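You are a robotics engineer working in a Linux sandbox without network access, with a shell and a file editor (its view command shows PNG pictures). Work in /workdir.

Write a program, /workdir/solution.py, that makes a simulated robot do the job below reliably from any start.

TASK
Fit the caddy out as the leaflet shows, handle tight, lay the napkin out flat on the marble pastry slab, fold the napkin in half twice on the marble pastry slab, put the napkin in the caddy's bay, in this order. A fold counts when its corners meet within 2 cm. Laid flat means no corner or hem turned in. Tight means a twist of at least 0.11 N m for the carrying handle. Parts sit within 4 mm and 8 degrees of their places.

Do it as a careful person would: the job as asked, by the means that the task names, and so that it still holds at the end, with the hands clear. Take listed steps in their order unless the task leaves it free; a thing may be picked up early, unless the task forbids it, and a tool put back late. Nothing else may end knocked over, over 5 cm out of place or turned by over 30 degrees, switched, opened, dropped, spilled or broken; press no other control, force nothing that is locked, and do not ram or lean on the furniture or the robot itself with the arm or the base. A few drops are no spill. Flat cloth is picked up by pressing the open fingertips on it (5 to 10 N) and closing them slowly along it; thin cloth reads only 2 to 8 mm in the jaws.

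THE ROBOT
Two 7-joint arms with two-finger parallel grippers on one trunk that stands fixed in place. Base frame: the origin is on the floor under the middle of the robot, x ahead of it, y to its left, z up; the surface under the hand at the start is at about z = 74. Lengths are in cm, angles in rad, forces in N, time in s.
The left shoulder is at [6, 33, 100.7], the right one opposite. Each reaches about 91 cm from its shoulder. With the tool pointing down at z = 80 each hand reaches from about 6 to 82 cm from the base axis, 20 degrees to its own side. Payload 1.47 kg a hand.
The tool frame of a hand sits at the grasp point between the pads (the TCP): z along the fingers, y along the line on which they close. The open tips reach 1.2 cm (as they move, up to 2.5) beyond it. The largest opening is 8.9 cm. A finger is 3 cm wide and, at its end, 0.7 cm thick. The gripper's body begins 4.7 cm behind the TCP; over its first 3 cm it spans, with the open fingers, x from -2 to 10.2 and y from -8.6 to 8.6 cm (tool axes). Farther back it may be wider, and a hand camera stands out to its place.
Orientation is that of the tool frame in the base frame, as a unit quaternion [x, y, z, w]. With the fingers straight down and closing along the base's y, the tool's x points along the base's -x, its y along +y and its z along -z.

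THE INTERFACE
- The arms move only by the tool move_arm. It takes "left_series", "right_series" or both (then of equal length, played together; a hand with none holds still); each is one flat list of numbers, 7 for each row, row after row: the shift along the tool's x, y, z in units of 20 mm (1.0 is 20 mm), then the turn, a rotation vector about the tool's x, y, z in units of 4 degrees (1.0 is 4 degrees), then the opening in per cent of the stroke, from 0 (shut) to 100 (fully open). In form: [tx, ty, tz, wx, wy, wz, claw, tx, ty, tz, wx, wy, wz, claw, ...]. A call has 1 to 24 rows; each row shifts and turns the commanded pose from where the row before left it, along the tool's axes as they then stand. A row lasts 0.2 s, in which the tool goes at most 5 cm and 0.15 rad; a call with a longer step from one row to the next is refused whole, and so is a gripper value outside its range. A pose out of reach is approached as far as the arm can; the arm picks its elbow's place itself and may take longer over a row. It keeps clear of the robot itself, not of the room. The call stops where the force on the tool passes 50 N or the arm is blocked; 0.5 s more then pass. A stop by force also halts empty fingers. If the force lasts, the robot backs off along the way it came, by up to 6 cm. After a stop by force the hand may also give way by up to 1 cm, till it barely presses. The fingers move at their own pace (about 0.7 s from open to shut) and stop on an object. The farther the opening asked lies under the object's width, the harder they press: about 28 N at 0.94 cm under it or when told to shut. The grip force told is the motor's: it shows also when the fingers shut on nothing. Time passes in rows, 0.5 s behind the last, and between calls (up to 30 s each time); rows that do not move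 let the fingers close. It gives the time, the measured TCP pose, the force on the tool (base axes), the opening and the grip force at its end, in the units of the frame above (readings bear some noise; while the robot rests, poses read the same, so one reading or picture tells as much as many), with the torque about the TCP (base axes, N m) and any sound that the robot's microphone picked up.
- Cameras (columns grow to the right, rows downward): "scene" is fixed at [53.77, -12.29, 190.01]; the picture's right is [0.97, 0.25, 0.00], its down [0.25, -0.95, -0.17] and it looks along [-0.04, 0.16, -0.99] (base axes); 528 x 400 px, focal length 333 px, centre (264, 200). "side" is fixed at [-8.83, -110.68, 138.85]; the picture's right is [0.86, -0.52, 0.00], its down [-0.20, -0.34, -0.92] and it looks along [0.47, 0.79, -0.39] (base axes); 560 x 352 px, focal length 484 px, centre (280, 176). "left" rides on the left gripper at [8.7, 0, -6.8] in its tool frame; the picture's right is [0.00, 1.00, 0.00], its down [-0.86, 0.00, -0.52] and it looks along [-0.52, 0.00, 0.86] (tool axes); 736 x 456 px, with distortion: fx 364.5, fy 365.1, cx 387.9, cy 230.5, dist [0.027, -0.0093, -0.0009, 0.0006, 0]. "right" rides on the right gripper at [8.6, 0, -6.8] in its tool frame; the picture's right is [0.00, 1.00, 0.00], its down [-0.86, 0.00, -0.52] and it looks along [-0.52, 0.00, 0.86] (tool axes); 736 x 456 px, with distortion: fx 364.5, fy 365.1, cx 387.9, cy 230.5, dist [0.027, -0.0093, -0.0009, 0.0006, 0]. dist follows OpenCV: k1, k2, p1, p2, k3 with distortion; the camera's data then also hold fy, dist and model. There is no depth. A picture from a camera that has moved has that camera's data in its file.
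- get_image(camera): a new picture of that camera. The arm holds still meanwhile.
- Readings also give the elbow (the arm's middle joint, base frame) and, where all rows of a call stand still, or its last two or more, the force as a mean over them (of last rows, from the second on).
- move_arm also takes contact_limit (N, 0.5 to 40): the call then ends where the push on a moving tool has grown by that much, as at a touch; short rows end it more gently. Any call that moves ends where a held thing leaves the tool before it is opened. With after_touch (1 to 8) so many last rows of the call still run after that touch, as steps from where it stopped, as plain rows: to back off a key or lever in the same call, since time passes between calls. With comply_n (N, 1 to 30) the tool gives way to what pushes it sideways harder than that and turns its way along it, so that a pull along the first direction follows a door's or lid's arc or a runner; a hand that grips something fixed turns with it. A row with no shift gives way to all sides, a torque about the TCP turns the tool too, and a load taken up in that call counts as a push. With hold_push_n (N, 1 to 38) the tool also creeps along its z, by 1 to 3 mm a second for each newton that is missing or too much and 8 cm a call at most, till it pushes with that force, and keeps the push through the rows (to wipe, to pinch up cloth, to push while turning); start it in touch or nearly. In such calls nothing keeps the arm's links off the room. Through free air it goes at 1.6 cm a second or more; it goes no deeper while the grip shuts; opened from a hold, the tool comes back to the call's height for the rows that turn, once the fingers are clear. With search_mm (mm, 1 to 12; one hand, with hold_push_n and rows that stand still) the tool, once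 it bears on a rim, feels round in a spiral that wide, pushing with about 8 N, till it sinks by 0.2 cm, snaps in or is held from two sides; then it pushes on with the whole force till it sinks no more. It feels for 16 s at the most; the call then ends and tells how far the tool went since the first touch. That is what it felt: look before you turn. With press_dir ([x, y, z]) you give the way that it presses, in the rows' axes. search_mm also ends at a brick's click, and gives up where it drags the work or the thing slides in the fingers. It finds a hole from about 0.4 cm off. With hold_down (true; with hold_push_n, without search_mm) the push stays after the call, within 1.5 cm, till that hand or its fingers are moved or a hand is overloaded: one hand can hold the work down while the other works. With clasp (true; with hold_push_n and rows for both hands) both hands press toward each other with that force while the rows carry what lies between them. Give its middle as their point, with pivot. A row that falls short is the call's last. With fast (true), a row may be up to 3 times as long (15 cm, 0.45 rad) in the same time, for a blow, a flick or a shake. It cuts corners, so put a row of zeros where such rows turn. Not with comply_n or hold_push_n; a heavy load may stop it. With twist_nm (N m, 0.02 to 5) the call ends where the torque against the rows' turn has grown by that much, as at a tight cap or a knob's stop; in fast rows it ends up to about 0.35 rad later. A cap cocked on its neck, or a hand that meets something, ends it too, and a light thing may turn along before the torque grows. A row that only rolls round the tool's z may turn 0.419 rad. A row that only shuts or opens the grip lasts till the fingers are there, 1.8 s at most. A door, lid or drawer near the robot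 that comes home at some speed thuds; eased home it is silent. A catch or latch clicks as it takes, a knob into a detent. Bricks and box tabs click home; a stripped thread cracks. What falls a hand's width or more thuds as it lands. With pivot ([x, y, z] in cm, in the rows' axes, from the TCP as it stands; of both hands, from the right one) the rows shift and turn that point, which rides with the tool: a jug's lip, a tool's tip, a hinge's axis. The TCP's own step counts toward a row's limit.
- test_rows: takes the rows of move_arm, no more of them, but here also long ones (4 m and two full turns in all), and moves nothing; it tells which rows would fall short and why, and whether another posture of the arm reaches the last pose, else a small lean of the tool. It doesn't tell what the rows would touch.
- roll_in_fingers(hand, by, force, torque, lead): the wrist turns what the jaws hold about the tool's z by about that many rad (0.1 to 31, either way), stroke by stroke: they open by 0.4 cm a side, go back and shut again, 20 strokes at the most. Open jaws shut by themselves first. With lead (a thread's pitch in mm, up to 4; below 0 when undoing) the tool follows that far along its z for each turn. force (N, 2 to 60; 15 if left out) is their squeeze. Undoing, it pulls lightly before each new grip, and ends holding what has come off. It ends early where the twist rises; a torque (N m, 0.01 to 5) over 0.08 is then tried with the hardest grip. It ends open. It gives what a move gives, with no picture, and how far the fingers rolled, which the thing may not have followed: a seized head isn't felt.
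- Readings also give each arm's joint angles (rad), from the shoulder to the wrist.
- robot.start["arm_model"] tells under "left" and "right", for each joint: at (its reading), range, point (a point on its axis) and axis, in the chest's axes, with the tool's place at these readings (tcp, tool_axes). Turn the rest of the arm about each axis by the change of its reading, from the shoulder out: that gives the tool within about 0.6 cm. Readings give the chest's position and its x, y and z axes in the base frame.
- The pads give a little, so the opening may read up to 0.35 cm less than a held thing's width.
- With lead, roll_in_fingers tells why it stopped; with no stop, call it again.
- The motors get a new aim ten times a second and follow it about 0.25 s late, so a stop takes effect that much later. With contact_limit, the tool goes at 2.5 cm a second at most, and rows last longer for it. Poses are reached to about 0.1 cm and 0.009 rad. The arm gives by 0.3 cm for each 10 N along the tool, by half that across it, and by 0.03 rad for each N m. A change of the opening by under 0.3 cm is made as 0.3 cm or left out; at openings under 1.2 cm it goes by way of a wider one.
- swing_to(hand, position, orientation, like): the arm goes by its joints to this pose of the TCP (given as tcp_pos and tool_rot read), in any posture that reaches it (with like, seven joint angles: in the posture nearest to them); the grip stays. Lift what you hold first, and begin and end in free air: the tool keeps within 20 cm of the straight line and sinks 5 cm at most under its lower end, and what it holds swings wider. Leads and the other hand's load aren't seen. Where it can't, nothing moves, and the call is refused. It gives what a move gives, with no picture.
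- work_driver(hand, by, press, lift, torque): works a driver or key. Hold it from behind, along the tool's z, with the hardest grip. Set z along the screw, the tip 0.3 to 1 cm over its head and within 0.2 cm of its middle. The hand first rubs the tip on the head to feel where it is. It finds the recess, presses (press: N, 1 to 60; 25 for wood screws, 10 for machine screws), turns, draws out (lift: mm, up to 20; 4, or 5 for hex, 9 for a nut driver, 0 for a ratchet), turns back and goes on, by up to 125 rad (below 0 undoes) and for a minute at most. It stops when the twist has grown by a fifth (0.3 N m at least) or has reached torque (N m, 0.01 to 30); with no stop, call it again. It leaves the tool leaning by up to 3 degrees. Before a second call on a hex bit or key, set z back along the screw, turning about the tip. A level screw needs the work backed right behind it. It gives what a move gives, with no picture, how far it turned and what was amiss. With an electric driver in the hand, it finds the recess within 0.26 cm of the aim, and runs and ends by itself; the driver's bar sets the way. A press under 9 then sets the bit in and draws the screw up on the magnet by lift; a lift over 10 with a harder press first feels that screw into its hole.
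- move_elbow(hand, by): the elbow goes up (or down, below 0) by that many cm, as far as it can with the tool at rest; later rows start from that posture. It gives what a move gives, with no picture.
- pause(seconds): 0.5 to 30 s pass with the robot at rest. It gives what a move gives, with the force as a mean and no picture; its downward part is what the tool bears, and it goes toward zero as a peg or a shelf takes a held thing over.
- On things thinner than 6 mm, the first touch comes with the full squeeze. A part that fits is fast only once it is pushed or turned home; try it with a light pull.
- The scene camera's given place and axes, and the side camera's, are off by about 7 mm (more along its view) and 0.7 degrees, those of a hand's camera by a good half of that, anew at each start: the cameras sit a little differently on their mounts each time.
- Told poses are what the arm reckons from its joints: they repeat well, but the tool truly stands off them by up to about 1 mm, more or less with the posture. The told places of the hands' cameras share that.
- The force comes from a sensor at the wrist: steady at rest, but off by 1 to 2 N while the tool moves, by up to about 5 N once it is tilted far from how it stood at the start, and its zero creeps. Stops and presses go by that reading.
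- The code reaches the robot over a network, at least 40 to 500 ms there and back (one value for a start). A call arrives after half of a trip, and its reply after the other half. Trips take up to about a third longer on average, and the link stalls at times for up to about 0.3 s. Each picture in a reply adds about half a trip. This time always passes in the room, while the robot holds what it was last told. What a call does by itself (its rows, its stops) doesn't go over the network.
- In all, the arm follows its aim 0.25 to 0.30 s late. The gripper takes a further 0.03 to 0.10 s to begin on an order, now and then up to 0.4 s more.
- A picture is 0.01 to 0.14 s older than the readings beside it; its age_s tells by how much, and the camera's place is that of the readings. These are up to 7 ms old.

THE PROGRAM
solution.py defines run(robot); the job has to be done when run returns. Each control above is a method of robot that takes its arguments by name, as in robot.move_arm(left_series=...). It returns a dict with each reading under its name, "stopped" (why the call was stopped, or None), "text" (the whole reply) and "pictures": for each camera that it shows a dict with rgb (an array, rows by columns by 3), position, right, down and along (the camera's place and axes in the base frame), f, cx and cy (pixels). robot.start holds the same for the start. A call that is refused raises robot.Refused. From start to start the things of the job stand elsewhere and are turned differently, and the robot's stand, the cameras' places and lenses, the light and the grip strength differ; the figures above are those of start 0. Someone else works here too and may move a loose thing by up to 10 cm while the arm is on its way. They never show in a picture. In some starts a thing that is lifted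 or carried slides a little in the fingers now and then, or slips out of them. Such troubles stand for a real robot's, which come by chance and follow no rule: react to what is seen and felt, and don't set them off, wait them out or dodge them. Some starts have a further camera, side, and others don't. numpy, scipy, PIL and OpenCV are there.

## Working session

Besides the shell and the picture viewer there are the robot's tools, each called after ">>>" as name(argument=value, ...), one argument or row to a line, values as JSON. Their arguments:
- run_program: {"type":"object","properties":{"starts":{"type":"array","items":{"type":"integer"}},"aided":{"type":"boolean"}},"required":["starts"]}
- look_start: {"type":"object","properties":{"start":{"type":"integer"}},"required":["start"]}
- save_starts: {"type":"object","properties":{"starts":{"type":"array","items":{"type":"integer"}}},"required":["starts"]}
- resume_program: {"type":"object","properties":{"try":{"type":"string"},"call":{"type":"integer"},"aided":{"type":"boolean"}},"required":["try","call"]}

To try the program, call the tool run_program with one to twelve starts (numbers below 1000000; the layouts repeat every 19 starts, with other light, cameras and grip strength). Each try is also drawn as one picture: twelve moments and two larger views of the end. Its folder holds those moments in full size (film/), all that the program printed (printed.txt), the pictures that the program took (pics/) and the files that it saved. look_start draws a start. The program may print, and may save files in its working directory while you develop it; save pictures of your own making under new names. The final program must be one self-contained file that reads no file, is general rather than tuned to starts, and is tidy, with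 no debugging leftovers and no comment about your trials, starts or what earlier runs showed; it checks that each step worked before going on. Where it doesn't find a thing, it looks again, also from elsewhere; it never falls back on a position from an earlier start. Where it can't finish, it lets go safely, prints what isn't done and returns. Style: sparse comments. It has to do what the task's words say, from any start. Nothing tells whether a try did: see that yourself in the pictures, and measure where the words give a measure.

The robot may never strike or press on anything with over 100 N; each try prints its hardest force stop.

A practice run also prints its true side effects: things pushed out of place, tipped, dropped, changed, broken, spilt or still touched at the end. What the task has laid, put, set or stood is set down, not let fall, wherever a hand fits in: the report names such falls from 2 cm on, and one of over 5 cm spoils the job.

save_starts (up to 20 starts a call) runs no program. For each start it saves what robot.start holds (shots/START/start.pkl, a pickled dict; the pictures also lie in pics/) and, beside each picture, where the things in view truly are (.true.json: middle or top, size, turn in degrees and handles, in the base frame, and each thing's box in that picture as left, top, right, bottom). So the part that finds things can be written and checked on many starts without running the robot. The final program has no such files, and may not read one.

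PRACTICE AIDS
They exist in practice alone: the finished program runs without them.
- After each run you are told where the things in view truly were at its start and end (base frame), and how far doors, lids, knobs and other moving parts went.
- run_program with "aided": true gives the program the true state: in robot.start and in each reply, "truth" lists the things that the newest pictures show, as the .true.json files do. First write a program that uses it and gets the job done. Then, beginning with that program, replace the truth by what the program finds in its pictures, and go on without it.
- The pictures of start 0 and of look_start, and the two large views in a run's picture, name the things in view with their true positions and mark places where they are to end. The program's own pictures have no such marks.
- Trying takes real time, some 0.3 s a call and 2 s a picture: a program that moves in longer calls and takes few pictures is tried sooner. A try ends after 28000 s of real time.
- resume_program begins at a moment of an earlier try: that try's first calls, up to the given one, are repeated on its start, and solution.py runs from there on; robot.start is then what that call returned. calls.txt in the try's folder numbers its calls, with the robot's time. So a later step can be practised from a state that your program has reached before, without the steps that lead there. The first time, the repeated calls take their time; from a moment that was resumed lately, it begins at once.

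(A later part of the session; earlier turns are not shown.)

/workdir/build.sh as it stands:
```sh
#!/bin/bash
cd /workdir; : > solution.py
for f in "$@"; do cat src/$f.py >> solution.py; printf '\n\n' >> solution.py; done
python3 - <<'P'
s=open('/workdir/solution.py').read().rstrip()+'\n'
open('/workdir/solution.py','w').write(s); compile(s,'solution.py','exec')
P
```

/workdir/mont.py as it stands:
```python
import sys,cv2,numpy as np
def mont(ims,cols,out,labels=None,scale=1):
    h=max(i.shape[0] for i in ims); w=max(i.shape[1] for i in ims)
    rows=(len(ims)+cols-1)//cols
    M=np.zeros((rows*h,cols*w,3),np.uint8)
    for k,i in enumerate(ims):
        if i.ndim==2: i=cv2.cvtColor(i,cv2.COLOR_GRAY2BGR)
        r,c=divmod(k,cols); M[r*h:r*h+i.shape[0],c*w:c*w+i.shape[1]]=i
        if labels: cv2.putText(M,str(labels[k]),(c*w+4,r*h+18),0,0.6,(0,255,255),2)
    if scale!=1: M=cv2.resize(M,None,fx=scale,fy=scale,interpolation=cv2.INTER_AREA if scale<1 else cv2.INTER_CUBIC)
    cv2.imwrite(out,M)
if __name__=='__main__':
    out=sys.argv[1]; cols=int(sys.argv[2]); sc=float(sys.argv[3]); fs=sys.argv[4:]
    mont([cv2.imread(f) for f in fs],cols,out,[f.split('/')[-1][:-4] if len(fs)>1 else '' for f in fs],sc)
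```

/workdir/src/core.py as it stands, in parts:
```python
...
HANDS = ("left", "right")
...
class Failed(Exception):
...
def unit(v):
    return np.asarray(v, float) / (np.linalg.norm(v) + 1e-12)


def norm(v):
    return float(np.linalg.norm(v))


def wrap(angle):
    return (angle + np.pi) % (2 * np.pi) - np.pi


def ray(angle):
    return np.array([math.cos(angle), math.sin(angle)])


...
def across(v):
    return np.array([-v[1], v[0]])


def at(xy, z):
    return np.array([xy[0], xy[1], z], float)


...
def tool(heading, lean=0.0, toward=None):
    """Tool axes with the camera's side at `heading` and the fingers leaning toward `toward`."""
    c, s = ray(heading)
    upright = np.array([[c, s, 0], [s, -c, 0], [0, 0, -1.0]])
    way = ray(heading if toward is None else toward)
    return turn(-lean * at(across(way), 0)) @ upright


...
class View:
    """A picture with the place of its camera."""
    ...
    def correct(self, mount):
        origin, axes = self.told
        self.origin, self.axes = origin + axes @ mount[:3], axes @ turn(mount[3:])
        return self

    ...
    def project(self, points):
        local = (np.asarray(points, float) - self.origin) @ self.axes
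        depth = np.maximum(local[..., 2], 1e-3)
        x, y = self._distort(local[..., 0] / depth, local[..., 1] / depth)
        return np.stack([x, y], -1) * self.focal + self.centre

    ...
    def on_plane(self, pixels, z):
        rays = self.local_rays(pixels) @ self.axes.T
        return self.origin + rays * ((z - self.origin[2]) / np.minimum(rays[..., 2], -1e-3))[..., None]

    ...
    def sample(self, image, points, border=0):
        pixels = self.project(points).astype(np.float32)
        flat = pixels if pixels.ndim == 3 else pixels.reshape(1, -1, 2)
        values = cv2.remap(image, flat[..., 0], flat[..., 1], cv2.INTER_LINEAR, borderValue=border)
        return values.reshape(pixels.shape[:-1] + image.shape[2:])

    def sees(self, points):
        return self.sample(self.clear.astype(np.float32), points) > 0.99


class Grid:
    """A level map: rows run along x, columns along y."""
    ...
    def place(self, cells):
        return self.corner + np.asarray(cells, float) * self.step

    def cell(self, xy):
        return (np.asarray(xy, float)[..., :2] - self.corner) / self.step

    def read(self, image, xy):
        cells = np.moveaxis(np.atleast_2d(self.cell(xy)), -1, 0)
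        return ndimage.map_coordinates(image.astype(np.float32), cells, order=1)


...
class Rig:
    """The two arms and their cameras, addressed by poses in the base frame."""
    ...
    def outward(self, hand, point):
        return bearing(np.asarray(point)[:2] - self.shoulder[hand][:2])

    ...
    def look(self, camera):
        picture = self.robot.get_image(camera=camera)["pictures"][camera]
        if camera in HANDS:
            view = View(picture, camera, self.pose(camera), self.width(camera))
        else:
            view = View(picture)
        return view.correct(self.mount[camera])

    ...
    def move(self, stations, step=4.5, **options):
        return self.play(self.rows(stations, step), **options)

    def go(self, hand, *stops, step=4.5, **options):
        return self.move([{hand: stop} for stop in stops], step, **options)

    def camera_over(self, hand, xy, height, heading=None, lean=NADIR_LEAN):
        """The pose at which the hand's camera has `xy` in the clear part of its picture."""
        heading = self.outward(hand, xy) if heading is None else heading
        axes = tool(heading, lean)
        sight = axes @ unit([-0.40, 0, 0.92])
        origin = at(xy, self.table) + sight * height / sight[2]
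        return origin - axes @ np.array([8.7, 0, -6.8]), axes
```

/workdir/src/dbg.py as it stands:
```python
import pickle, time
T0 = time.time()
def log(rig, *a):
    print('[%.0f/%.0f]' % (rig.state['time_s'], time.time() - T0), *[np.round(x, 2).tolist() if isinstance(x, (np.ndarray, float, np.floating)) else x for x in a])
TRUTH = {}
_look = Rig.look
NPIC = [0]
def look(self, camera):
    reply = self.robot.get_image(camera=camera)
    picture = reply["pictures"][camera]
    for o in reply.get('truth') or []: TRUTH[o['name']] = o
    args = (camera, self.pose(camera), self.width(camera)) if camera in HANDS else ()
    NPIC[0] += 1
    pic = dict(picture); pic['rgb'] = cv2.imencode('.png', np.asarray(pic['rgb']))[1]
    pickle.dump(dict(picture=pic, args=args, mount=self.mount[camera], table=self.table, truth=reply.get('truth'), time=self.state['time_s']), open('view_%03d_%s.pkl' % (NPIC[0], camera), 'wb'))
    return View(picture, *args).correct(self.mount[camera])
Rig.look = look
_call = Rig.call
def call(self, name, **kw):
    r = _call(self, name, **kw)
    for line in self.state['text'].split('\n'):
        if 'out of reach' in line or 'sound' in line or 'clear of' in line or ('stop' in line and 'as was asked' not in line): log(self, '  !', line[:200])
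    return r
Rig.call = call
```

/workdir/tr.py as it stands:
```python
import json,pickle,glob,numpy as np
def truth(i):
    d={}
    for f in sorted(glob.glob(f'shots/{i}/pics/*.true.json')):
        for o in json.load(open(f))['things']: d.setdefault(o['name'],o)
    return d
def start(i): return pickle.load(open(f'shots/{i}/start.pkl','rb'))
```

```bash
cd /workdir; ls runs/004_start3 runs/004_start3/pics | head -40; cat > lv.py <<'E'
import sys,pickle,glob,cv2,numpy as np
sys.path.insert(0,'/workdir/src')
from mont import mont
def load(f,ns):
    d=pickle.load(open(f,'rb')); p=d['picture']; p['rgb']=cv2.imdecode(p['rgb'],1)
    v=ns['View'](p,*d['args']).correct(d['mount']); v.truth={o['name']:o for o in d['truth'] or []}; v.time=d['time']; v.file=f; v.table=d['table']
    return v
def lib(*names):
    ns={}
    for n in names: exec(compile(open(f'/workdir/src/{n}.py').read(),n,'exec'),ns)
    return ns
def top(im): return np.ascontiguousarray(im[::-1,::-1,::-1] if im.ndim==3 else im[::-1,::-1])
E
python3 - <<'E'
from lv import *
ns=lib('core'); globals().update(ns)
ims=[];lab=[]
for s in [2,3,4,6,12]:
    fs=sorted(glob.glob(f'runs/004_start{s}/view_*'))
    for f in [fs[0],fs[3],fs[6]]:
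        v=load(f,ns); n=v.truth['napkin']; g=Grid(n['centre'],25,0.125,74.2)
        im=v.sample(v.rgb,g.points); im[~v.sees(g.points)]//=2
        for c in n['own_corners']:
            q=g.cell(v.on_plane(v.project(c),74.2)); cv2.circle(im,(int(q[1]),int(q[0])),4,(255,0,0),-1)
        ims.append(top(im)); lab.append(s)
ims=[ims[i*3+j] for j in range(3) for i in range(5)]
mont(ims,5,'v/a.png')
E
```

```text
runs/004_start3:
calls.txt
film
film.png
pics
printed.txt
solution.py
view_001_right.pkl
view_002_left.pkl
view_003_scene.pkl
view_004_left.pkl
view_005_right.pkl
view_006_scene.pkl
view_007_left.pkl
view_008_right.pkl

runs/004_start3/pics:
000_left.json
000_left.png
000_right.json
000_right.png
000_scene.json
000_scene.png
000_side.json
000_side.png
003_right.json
003_right.png
004_left.json
004_left.png
014_scene.json
014_scene.png
018_left.json
018_left.png
019_right.json
019_right.png
024_scene.json
024_scene.png
028_left.json
028_left.png
029_right.json
```

View /workdir/v/a.png

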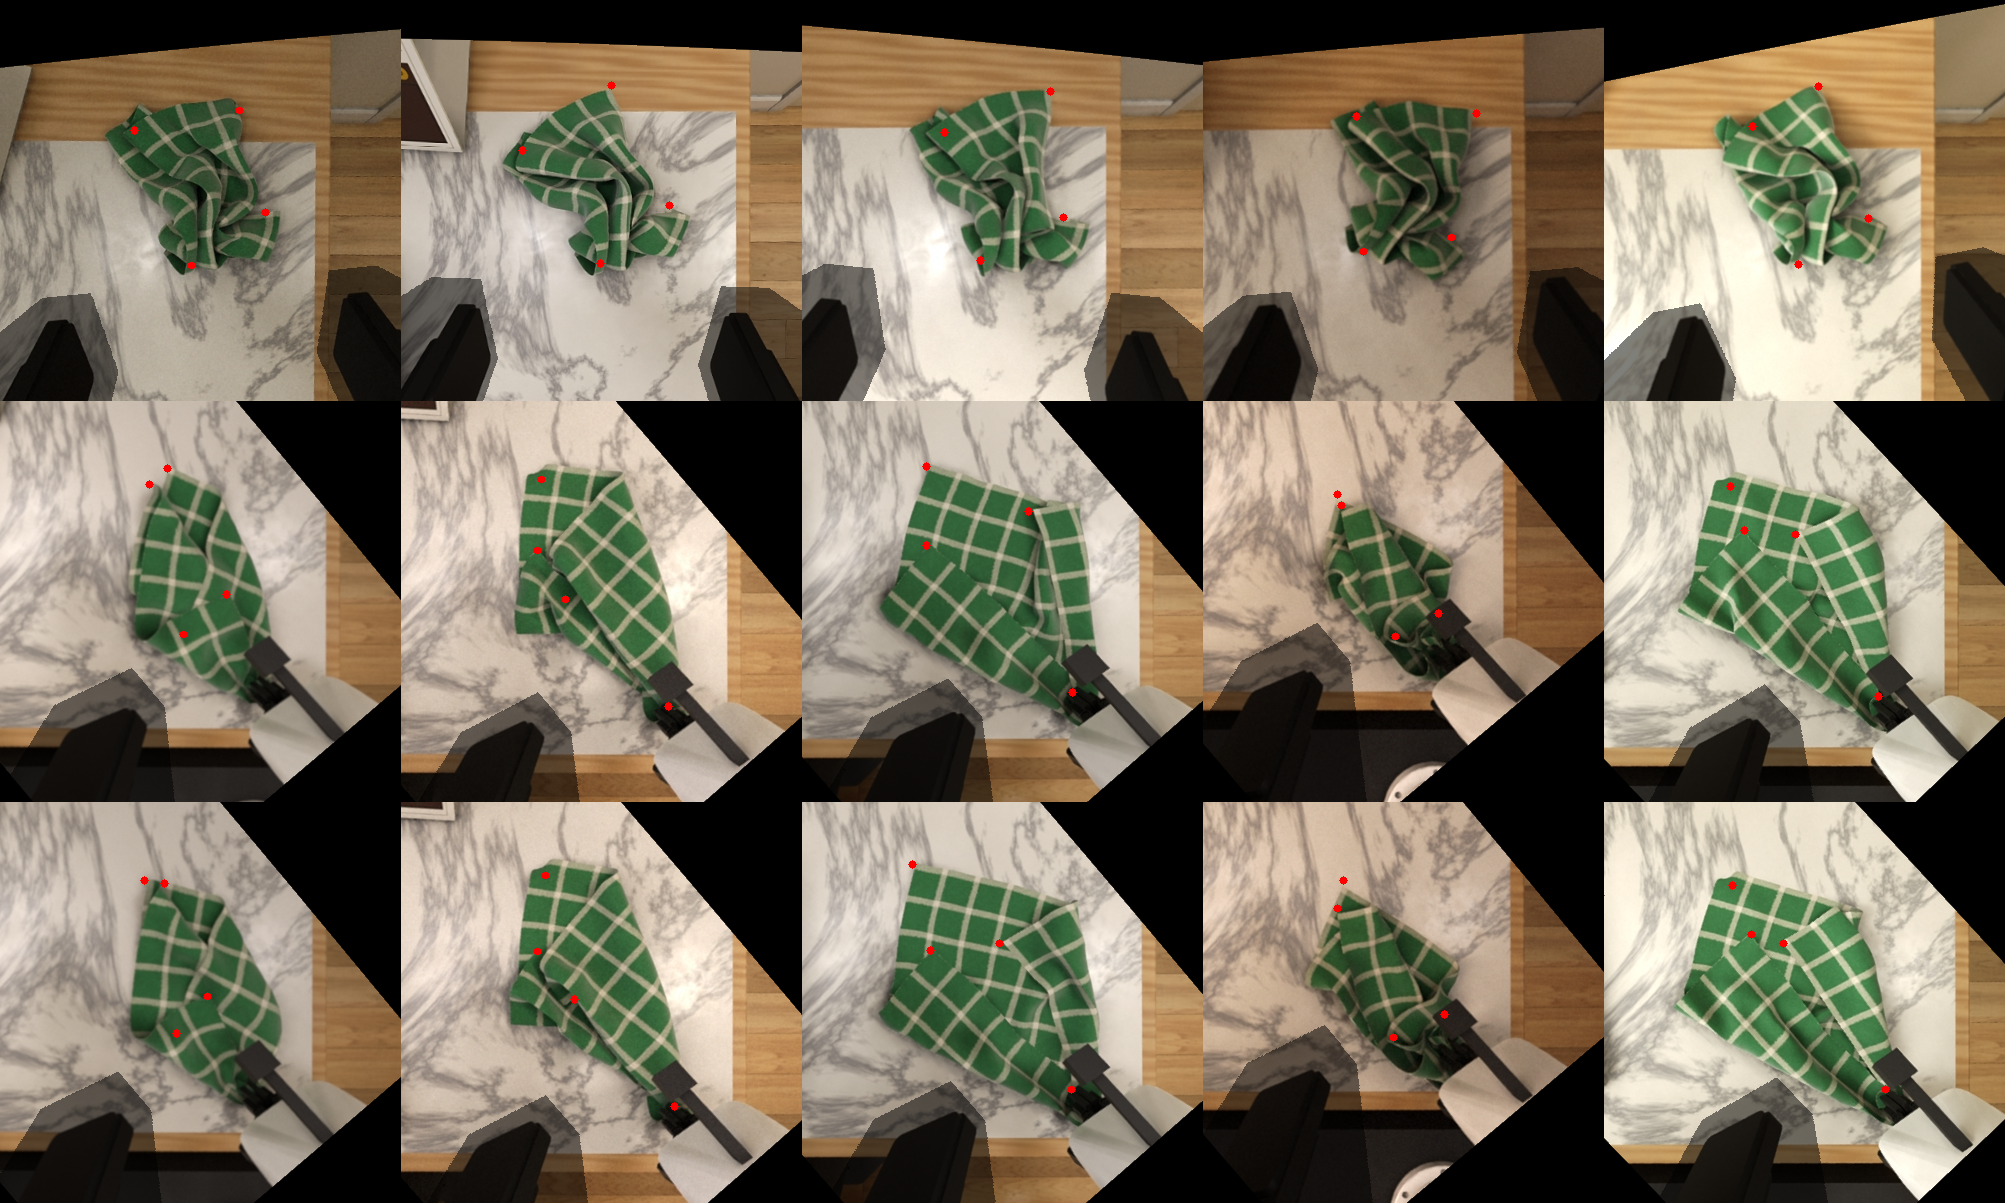

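```bash
cd /workdir; python3 - <<'E'
from lv import *
ns=lib('core'); globals().update(ns)
ims=[]
for s,c in [(4,[55,-32]),(12,[45,-17])]:
    fs=sorted(glob.glob(f'runs/004_start{s}/view_*'))
    v=load(fs[6],ns); g=Grid(c,15,0.04,74.2); ims.append(top(v.sample(v.rgb,g.points)))
    v=load(fs[7],ns); ims.append(v.rgb[...,::-1])
mont([ims[0],ims[2],ims[1],ims[3]],2,'v/a.png')
im=cv2.imread('v/a.png'); cv2.imwrite('v/a.png',im[:751+456])
E
```

```text
(no output)
```

View /workdir/v/a.png

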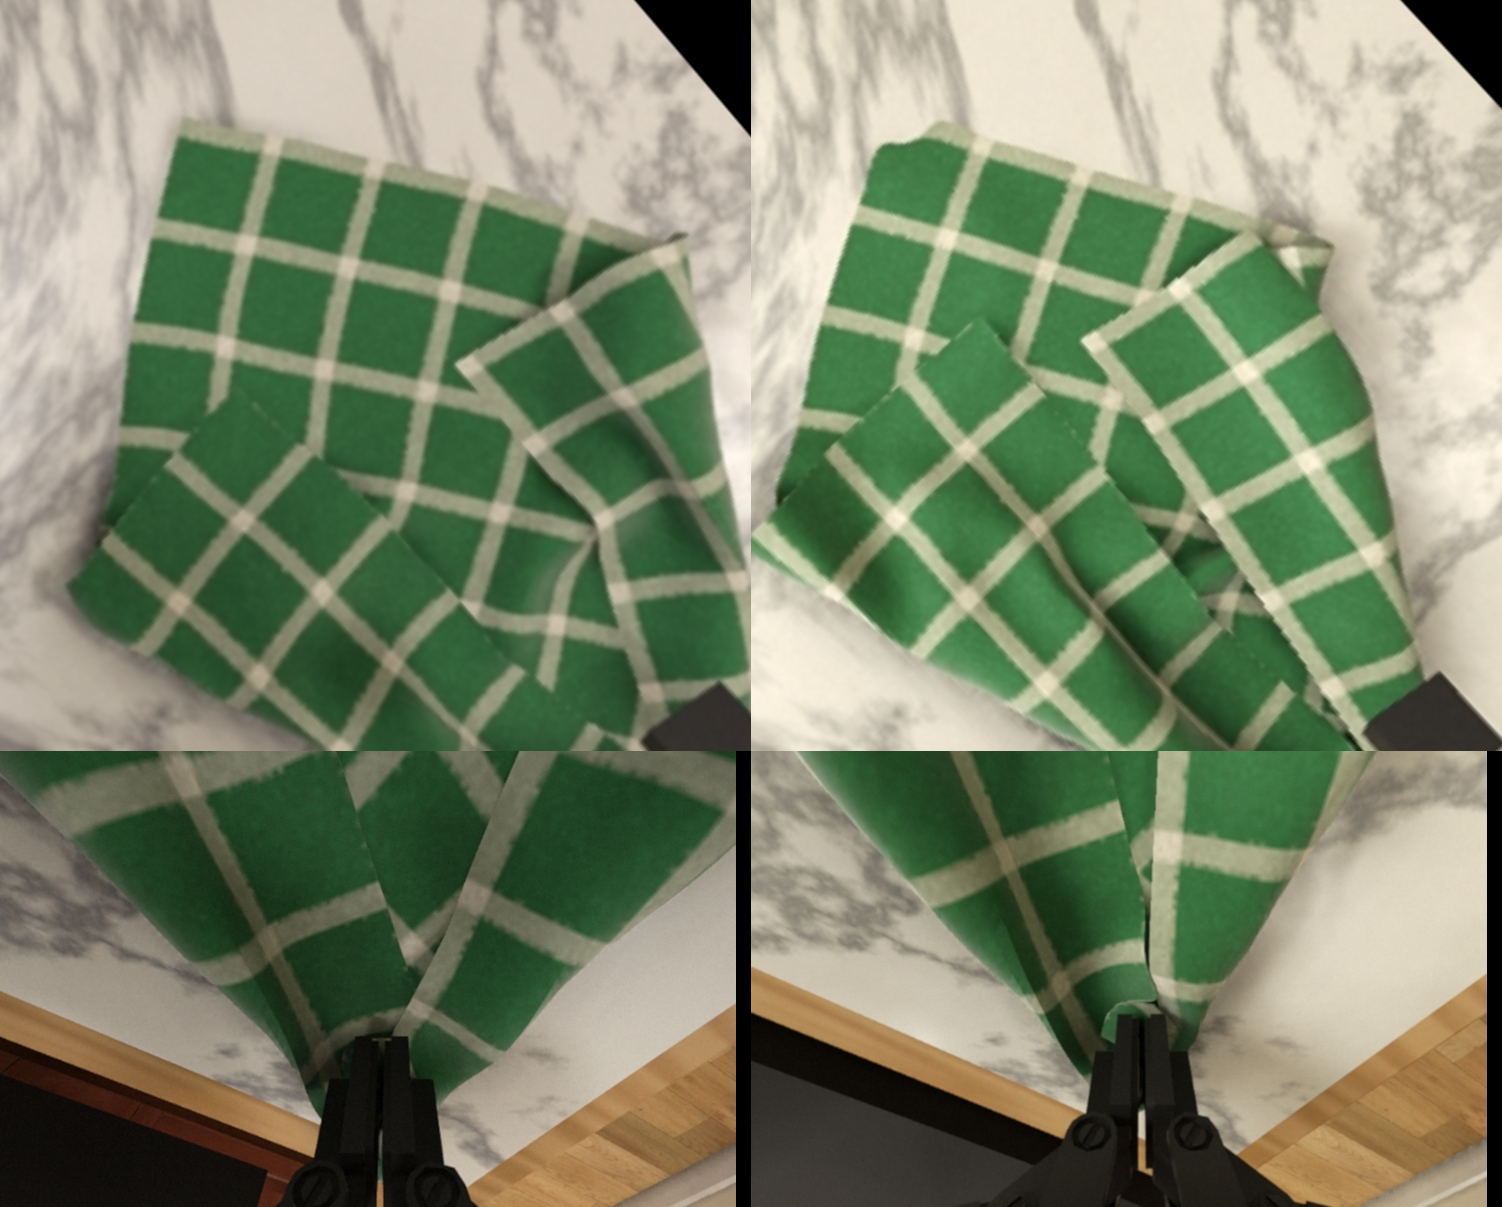

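```bash
cd /workdir; cat > src/cloth_see.py <<'E'
# ---------------------------------------------------------------- seeing the napkin

SIDE = 30.0
PITCH = SIDE / 7
STRIPE = 0.75
CHECK = PITCH - STRIPE


def disc(radius):
    size = 2 * int(round(radius)) + 1
    return cv2.getStructuringElement(cv2.MORPH_ELLIPSE, (size, size))


def greenness(rgb):
    logs = np.log(cv2.GaussianBlur(rgb.astype(np.float32), (0, 0), 0.8) + 6)
    return logs[..., 1] - np.maximum(logs[..., 0], logs[..., 2])


class Hem:
    """A straight stretch of the napkin's own edge, with the cloth on its left."""

    def __init__(self, start, end, checks):
        self.ends, self.checks = np.array([start, end]), checks
        self.length, self.way = norm(end - start), unit(end - start)
        self.inward = across(self.way)


class Cloth:
    """The napkin as a picture from above shows it: outline, whole checks and hems."""

    def __init__(self, view, centre, z, hidden=None):
        self.grid = grid = Grid(centre, 42, 0.125, z)
        self.rgb = view.sample(view.rgb, grid.points)
        self.seen = view.sees(grid.points)
        if hidden is not None:
            self.seen &= ~hidden(view, grid)
        self.tone = greenness(self.rgb)
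        sure = self.seen & (self.tone > 0.25)
        if sure.sum() * grid.step ** 2 < 30:
            raise Failed("the napkin is not in view")
        green = (self.seen & (self.tone > 0.33 * np.median(self.tone[sure]))).astype(np.uint8)
        green = cv2.morphologyEx(green, cv2.MORPH_OPEN, disc(1))
        labels, _ = ndimage.label(cv2.morphologyEx(green, cv2.MORPH_CLOSE, disc(1.1 / grid.step)))
        self.mask = ndimage.binary_fill_holes(labels == 1 + np.argmax(np.bincount(labels.ravel())[1:]))
        self.green = (green > 0) & self.mask
        self.area = self.mask.sum() * grid.step ** 2
        self.centre = grid.xy[self.mask].mean(0)
        self.whole = bool(self.seen[ndimage.binary_dilation(self.mask, iterations=4)].all())
        contour = max(cv2.findContours(self.mask.astype(np.uint8), cv2.RETR_EXTERNAL,
                                       cv2.CHAIN_APPROX_NONE)[0], key=len)
        self.outline = grid.place(contour[:, 0, ::-1])
        if cv2.contourArea(self.outline.astype(np.float32), oriented=True) < 0:
            self.outline = self.outline[::-1]
        self.checks = self._whole_checks()
        self.hems = self._hems()

    def covers(self, xy):
        return self.grid.read(self.mask, xy) > 0.5

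    def _whole_checks(self):
        checks = []
        labels, _ = ndimage.label(self.green)
        for index, box in enumerate(ndimage.find_objects(labels), 1):
            xy = self.grid.xy[box][labels[box] == index]
            area = len(xy) * self.grid.step ** 2
            if not 0.72 * CHECK ** 2 < area < 1.3 * CHECK ** 2:
                continue
            centre = xy.mean(0)
            angle = (np.angle(np.sum(((xy - centre) @ [1, 1j]) ** 4)) + np.pi) / 4
            local = (xy - centre) @ np.array([ray(angle), across(ray(angle))]).T
            sides = np.ptp(local, axis=0)
            if area > 0.86 * sides.prod() and np.all(abs(sides - CHECK) < 0.65):
                checks.append((centre, angle))
        return checks

    def _hems(self):
        hems = []
        probe = np.array([(out, side) for out in (1.0, 1.8, 2.6) for side in (-1.1, 0, 1.1)])
        for (centre, angle), quarter in itertools.product(self.checks, range(4)):
            out = ray(angle + quarter * np.pi / 2)
            edge = centre + out * CHECK / 2
            beyond = edge + probe @ np.array([out, across(out)])
            if self.covers(beyond).any() or self.grid.read(self.seen, beyond).min() < 0.5:
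                continue
            start, end = self._follow(edge, across(out))
            for hem in hems:
                if np.linalg.norm(hem.ends - [start, end], axis=1).max() < 2.0:
                    hem.checks += 1
                    break
            else:
                hems.append(Hem(start, end, 1))
        return sorted(hems, key=lambda hem: -hem.length)

    def _follow(self, point, way):
        """The ends of the straight run of the outline through a point."""
        count = len(self.outline)
        middle = int(np.argmin(np.linalg.norm(self.outline - point, axis=1)))
        ring = np.roll(self.outline, count // 2 - middle, axis=0)
        for tolerance in (0.7, 0.9, 1.0):
            off = np.flatnonzero(abs((ring - point) @ across(way)) > tolerance)
            first = off[off < count // 2].max(initial=-1) + 1
            run = ring[first:off[off > count // 2].min(initial=count)]
            along = (run - point) @ way
            core = run[(along > along.min() + 0.8) & (along < along.max() - 0.8)]
            if len(core) > 20:
                point, fitted = core.mean(0), np.linalg.svd(core - core.mean(0), full_matrices=False)[2][0]
                way = fitted * np.sign(fitted @ way)
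        along, off = (run - point) @ way, (run - point) @ across(way)
        ends = []
        for limit, sign in ((along.min(), 1), (along.max(), -1)):
            near = abs(along - limit - 2.0 * sign) < 1.0
            ends.append(point + limit * way + (np.median(off[near]) if near.any() else 0) * across(way))
        return ends
E
cat >> lv.py <<'E'
def draw_cloth(c,v=None,crop=26):
    im=c.rgb.copy(); im[~c.seen]//=2; g=c.grid
    P=lambda xy:tuple(int(round(t)) for t in g.cell(xy)[::-1])
    for p in c.outline: im[P(p)[1],P(p)[0]]=(255,255,0)
    for ce,a in c.checks: cv2.circle(im,P(ce),3,(255,255,255),-1)
    for h in c.hems: cv2.line(im,P(h.ends[0]),P(h.ends[1]),(255,0,255),2); cv2.circle(im,P(h.ends[0]),4,(0,0,255),1); cv2.circle(im,P(h.ends[1]),4,(0,0,255),1)
    if v is not None and 'napkin' in v.truth:
        for q in v.truth['napkin']['own_corners']: cv2.circle(im,P(v.on_plane(v.project(q),g.z)),3,(255,0,0),-1)
    x,y=P(c.centre); n=int(crop/g.step); im=cv2.copyMakeBorder(im,n,n,n,n,0)[y:y+2*n,x:x+2*n]
    return top(im)
E
python3 - <<'E'
from lv import *
import time
ns=lib('core','cloth_see'); globals().update(ns)
ims=[];lab=[]
for j in (0,3,6):
  for s in [2,3,4,6,12]:
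    fs=sorted(glob.glob(f'runs/004_start{s}/view_*'))
    v=load(fs[j],ns); n=v.truth['napkin']; t=time.time(); c=Cloth(v,n['centre'],74.15)
    ims.append(draw_cloth(c,v,20)); lab.append('%d %.0f %s'%(s,c.area,[round(h.length) for h in c.hems]))
print(time.time()-t)
mont(ims,5,'v/a.png',lab)
E
```

```text
0.08130168914794922
```

View /workdir/v/a.png

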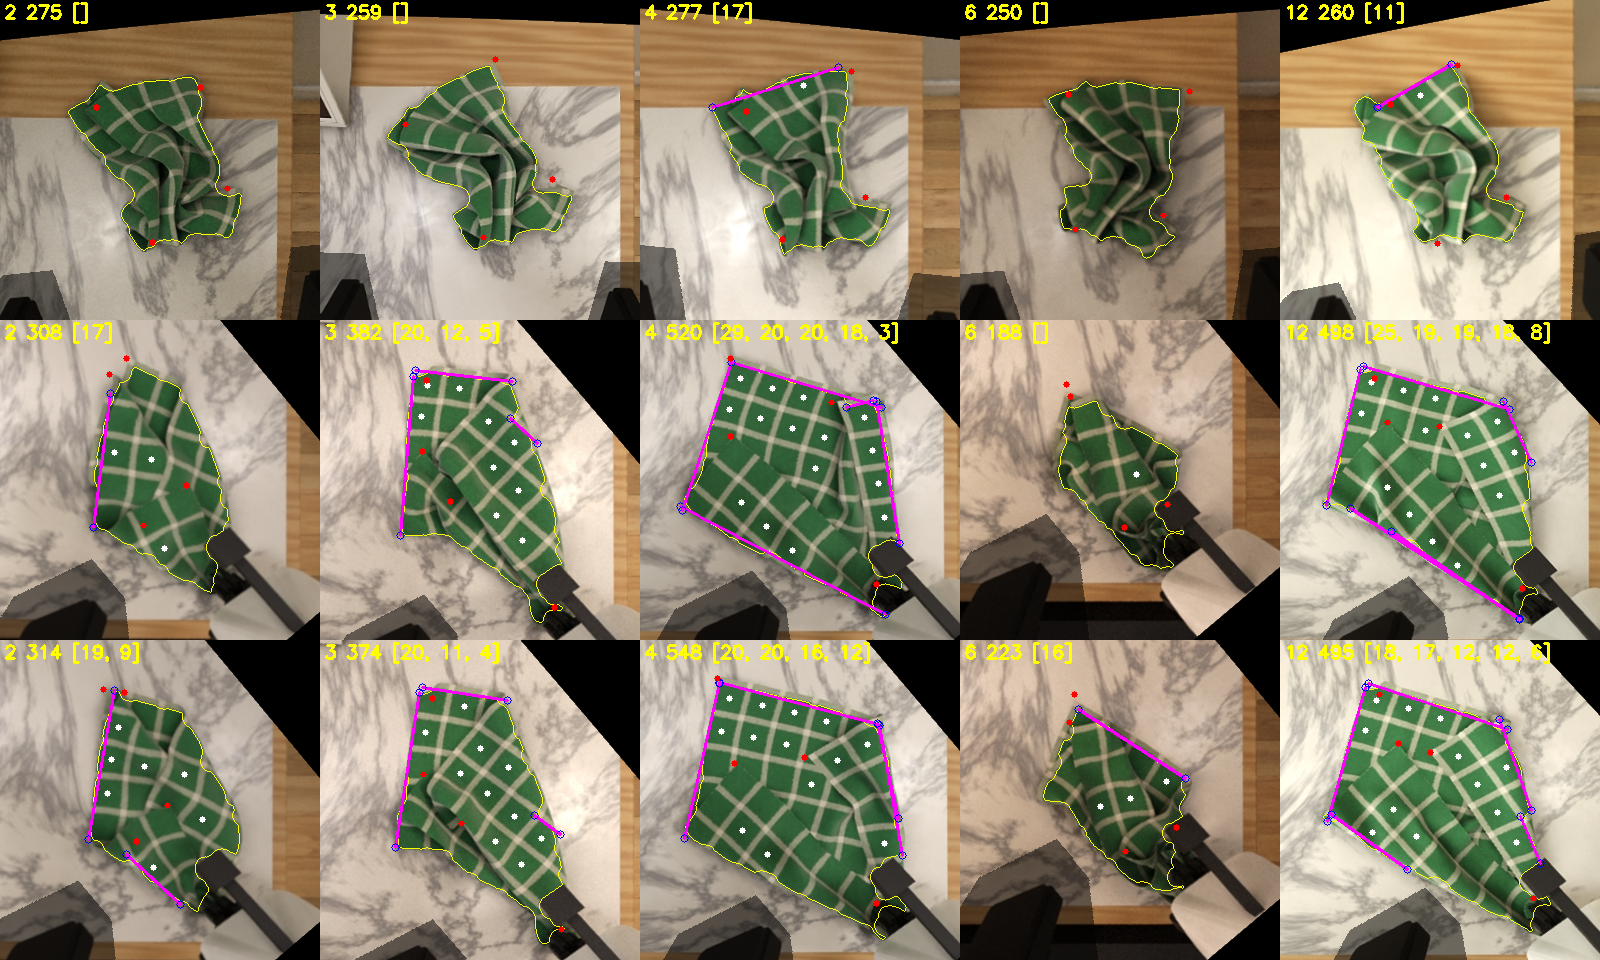

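```bash
cd /workdir; cat > src/survey.py <<'E'
# ---------------------------------------------------------------- slab and camera mounts

SLAB = np.array([47.0, 45.0])


class Rect:
    def __init__(self, centre, angle, size):
        self.centre, self.angle, self.size = np.asarray(centre, float)[:2], angle, np.asarray(size, float)
        self.axes = np.array([ray(angle), across(ray(angle))])

    def local(self, xy):
        return (np.asarray(xy, float)[..., :2] - self.centre) @ self.axes.T

    def world(self, local):
        return self.centre + np.asarray(local, float) @ self.axes

    def margin(self, xy):
        """How far inside the rectangle; below zero outside."""
        return (self.size / 2 - abs(self.local(xy))).min(-1)

    def corners(self):
        return self.world(np.array([(-1, -1), (1, -1), (1, 1), (-1, 1)]) * self.size / 2)


def logs(rgb):
    return np.log(rgb.astype(np.float32) + 4)


def fit_rectangle(grid, inside, size, rim):
    """The rectangle of a given size that best holds the positive cells and is rimmed by negative ones."""
    window = Grid((0, 0), np.ceil(norm(size) / 2 + rim), grid.step, 0)

    def best_at(angle):
        depth = Rect((0, 0), angle, size).margin(window.xy)
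        inner, outer = depth > 0, (depth <= 0) & (depth > -rim)
        edge = inner & (depth < rim)
        kernel = inner / inner.sum() / 2 + edge / edge.sum() / 4 - outer / outer.sum() / 4
        score = cv2.filter2D(inside, -1, kernel.astype(np.float32), borderType=cv2.BORDER_CONSTANT)
        cell = np.unravel_index(np.argmax(score), score.shape)
        return float(score[cell]), angle, cell

    rough = max(best_at(angle) for angle in np.radians(np.arange(-90, 90, 4)))[1]
    score, angle, cell = max(best_at(rough + change) for change in np.radians(np.arange(-3, 4)))
    return Rect(grid.place(cell), angle, size), score


def find_slab(views, z):
    grid = Grid((55, 0), (50, 80), 0.5, z)
    votes, weight = np.zeros(grid.shape, np.float32), np.zeros(grid.shape, np.float32)
    for view in views:
        rgb = view.sample(cv2.GaussianBlur(view.rgb, (0, 0), 0.4 + 0.8 * bool(view.hand)), grid.points)
        seen, tone = view.sees(grid.points), logs(rgb)
        warmth = tone[..., 0] - tone[..., 2]
        bright = seen & (rgb[..., 1] > 0.55 * np.percentile(rgb[..., 1][seen], 90))
        pale = warmth < np.percentile(warmth[bright], 10) + 0.3
        known = seen & (greenness(rgb) < 0.1)
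        votes += known * np.where(pale & bright, 1, np.where(pale, -0.2, -1))
        weight += known
    slab, score = fit_rectangle(grid, votes / np.maximum(weight, 1), SLAB, 1.5)
    return slab if score > 0.5 else None


def vein_matches(views, slab, z, reach):
    """Pixel pairs that show the same spot of marble in two pictures."""
    grid, half = Grid(slab.centre, 26, 0.1, z), 20
    reach = int(reach / grid.step)
    maps = []
    for view in views:
        rgb = view.sample(view.rgb, grid.points)
        usable = view.sees(grid.points) & (slab.margin(grid.xy) > -1)
        usable &= cv2.dilate((greenness(rgb) > 0.15).astype(np.uint8), disc(12)) == 0
        grey = logs(rgb).mean(-1)
        maps.append((cv2.GaussianBlur(grey, (0, 0), 1.5) - cv2.GaussianBlur(grey, (0, 0), 8),
                     ndimage.minimum_filter(usable, 2 * half + 9)))
    spots = np.arange(half + reach, grid.shape[0] - half - reach, 25)
    matches = []
    for a, b in itertools.combinations(range(len(views)), 2):
        cells = []
        for r, c in itertools.product(spots, spots):
            if not (maps[a][1][r, c] and maps[b][1][r, c]):
                continue
            span = half + reach
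            score = cv2.matchTemplate(maps[b][0][r - span:r + span + 1, c - span:c + span + 1],
                                      maps[a][0][r - half:r + half + 1, c - half:c + half + 1],
                                      cv2.TM_CCOEFF_NORMED)
            i, j = np.unravel_index(np.argmax(score), score.shape)
            if score[i, j] < 0.8 or min(i, j) < 1 or max(i, j) >= 2 * reach:
                continue
            s = score[i - 1:i + 2, j - 1:j + 2]
            mixed = (s[2, 2] + s[0, 0] - s[0, 2] - s[2, 0]) / 4
            curve = np.array([[s[2, 1] + s[0, 1] - 2 * s[1, 1], mixed], [mixed, s[1, 2] + s[1, 0] - 2 * s[1, 1]]])
            if np.linalg.eigvalsh(curve)[1] < -0.012:
                shift = np.linalg.solve(curve, [s[0, 1] - s[2, 1], s[1, 0] - s[1, 2]]) / 2
                cells.append([(r, c), np.array([r + i, c + j]) - reach + shift])
        if len(cells) > 3:
            points = np.insert(grid.place(cells), 2, z, axis=-1)
            matches.append((a, b, views[a].project(points[:, 0]), views[b].project(points[:, 1])))
    return matches


def fit_mounts(views, slab, z):
    """Each hand camera's offset on its mount, and the height of the slab."""
    spread = np.array([0.4] * 3 + [0.008] * 3 + [0.4] * 3 + [0.008] * 3 + [1.0])

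    def unpack(x):
        values = x * spread
        mounts = {"left": values[:6], "right": values[6:12]}
        for view in views:
            view.correct(mounts[view.hand])
        return mounts, z + values[12]

    def misfit(x):
        level = unpack(x)[1]
        gaps = [(views[a].on_plane(p, level) - views[b].on_plane(q, level))[:, :2].ravel() for a, b, p, q in matches]
        return np.concatenate(gaps + [x * 0.05])

    x = np.zeros(13)
    for reach, scale in ((2.4, 0.3), (0.6, 0.08)):
        matches = vein_matches(views, slab, unpack(x)[1], reach)
        fit = least_squares(misfit, x, loss="soft_l1", f_scale=scale, max_nfev=15)
        x = fit.x
    counts = {hand: sum(len(p) for a, b, p, _ in matches if hand in (views[a].hand, views[b].hand))
              for hand in HANDS}
    if min(counts.values()) < 40 or np.median(abs(fit.fun)) > 0.15:
        return None
    fit_mounts.info = counts, np.median(abs(fit.fun))
    return unpack(x)


def rest_pose(rig, hand):
    side = np.sign(rig.shoulder[hand][1])
    return at(rig.shoulder[hand][:2] + [34, 10 * side], rig.table + 34), tool(0.3 * side, 0.25)


def survey(rig):
    """Finds the slab and calibrates both hand cameras on its veins."""
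    for attempt in range(3):
        spot = rig.shoulder["right"][:2] + [44 + 6 * attempt, 8 - 8 * attempt]
        rig.move([{hand: (at(rig.pose(hand)[0], max(rig.pose(hand)[0][2], rig.table + 34)),) for hand in HANDS},
                  {"right": rig.camera_over("right", spot, 56), "left": rest_pose(rig, "left")}])
        views = [rig.look("right")]
        slab = find_slab(views + [rig.look("scene")], rig.table)
        if slab is None:
            continue
        for hand, turns in (("right", (1.7, -1.5)), ("left", (-1.5, 0.2, 1.9))):
            for index, angle in enumerate(turns):
                spot = slab.world((-9, 2 + 6 * (hand == "left") - 3 * attempt))
                heading = rig.outward(hand, spot) + angle
                pose = rig.camera_over(hand, spot, 31 + 9 * index, heading, 0.6 if abs(angle) < 1 else 0.0)
                rig.go(hand, pose)
                views.append(rig.look(hand))
            rig.go(hand, rest_pose(rig, hand))
        found = fit_mounts(views, slab, rig.table)
        if found:
            rig.mount.update(found[0])
            rig.table = found[1]
            return find_slab(views, rig.table) or slab
    raise Failed("the marble slab could not be made out")
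E
sed -i 's/unit(\[-0.40, 0, 0.92\])/unit([-0.36, 0, 0.93])/' src/core.py
python3 - <<'E'
s=open('/workdir/src/dbg.py').read()
s=s.replace("    print('[%.0f/%.0f]'","    print('[%.0f/%.0f]'").replace("for x in a])","for x in a], file=LOG, flush=True)").replace("T0 = time.time()","T0 = time.time(); LOG = open('log.txt', 'w')")
open('/workdir/src/dbg.py','w').write(s)
E
python3 - <<'E'
from lv import *
from tr import *
import time
ns=lib('core','cloth_see','survey'); globals().update(ns)
for i in range(19):
    s=start(i); t=time.time()
    class R: pass
    r=R(); r.start=s; g=Rig(r)
    vs=[View(s['pictures']['scene']),View(s['pictures']['right'],'right',g.pose('right'),8.9)]
    sl=find_slab(vs,74); print(i,None if sl is None else (np.round(sl.centre-truth(i)['marble pastry slab']['top'][:2],1),round(np.degrees(sl.angle))),round(time.time()-t,1),end=' | ')
E
cat > src/exp2.py <<'E'
def run(robot):
    rig = Rig(robot)
    for o in robot.start['truth']: TRUTH[o['name']] = o
    slab = survey(rig); log(rig, slab.centre, slab.angle, rig.table, rig.mount['left'] * [1,1,1,57,57,57], rig.mount['right']* [1,1,1,57,57,57], fit_mounts.info)
    c = np.array(TRUTH['table caddy']['centre'][:2]); b = np.array(TRUTH['small maple board']['centre'][:2])
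    h = 'left'
    rig.go(h, rig.camera_over(h, b + [0, 5], 50)); rig.look(h); rig.look('scene')
    rig.go(h, rig.camera_over(h, b + [0, 15], 36, 1.57, 0.3)); rig.look(h)
    rig.go(h, rig.camera_over(h, b + [0, 15], 36, -1.57, 0.2)); rig.look(h)
    yaw = np.radians(TRUTH['table caddy']['yaw']); p = c + 11.3 * across(ray(yaw))
    hd = yaw + np.pi / 2
    if abs(wrap(hd - rig.outward(h, p))) > 1.6: hd += np.pi
    rig.go(h, rig.camera_over(h, p, 28, hd, 0.45)); rig.look(h)
    for n in ('mustard pot', 'pepper shaker', 'carrying handle'):
        p = np.array(TRUTH[n]['centre']); rig.go(h, (at(p, 93), tool(rig.outward(h, p)))); rig.look(h)
    log(rig, 'end')
E
./build.sh core cloth_see survey dbg exp2
```

```text
0 (array([-1.5,  0. ]), 0) 0.2 | 1 (array([0. , 0.5]), 0) 0.2 | 2 (array([1., 1.]), 0) 0.2 | 3 (array([0.5, 0. ]), 0) 0.2 | 4 (array([-2. , -0.5]), 1) 0.2 | 5 (array([0.5, 2. ]), 0) 0.3 | 6 (array([-2.5, -3. ]), -90) 0.2 | 7 (array([-1., -2.]), 0) 0.2 | 8 (array([0., 1.]), 0) 0.3 | 9 (array([-1. , -0.5]), -90) 0.2 | 10 (array([ 0. , -0.5]), 1) 0.2 | 11 (array([ 1. , -0.5]), 1) 0.2 | 12 (array([-1. , -0.5]), 1) 0.2 | 13 (array([0., 0.]), -1) 0.2 | 14 (array([-0.5, -0.5]), 0) 0.2 | 15 (array([ 0., -1.]), 1) 0.2 | 16 (array([ 0.5, -1.5]), -90) 0.2 | 17 (array([-1. ,  1.5]), 0) 0.2 | 18 (array([-1.,  0.]), 1) 0.2 | 
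```

```bash
cd /workdir; sed -i 's/spot = slab.world((-9, 2 + 6 \* (hand == "left") - 3 \* attempt))/spot = slab.centre + (-9, 2 + 6 * (hand == "left") - 3 * attempt)/' src/survey.py; ./build.sh core cloth_see survey dbg exp2
```

```text
(no output)
```

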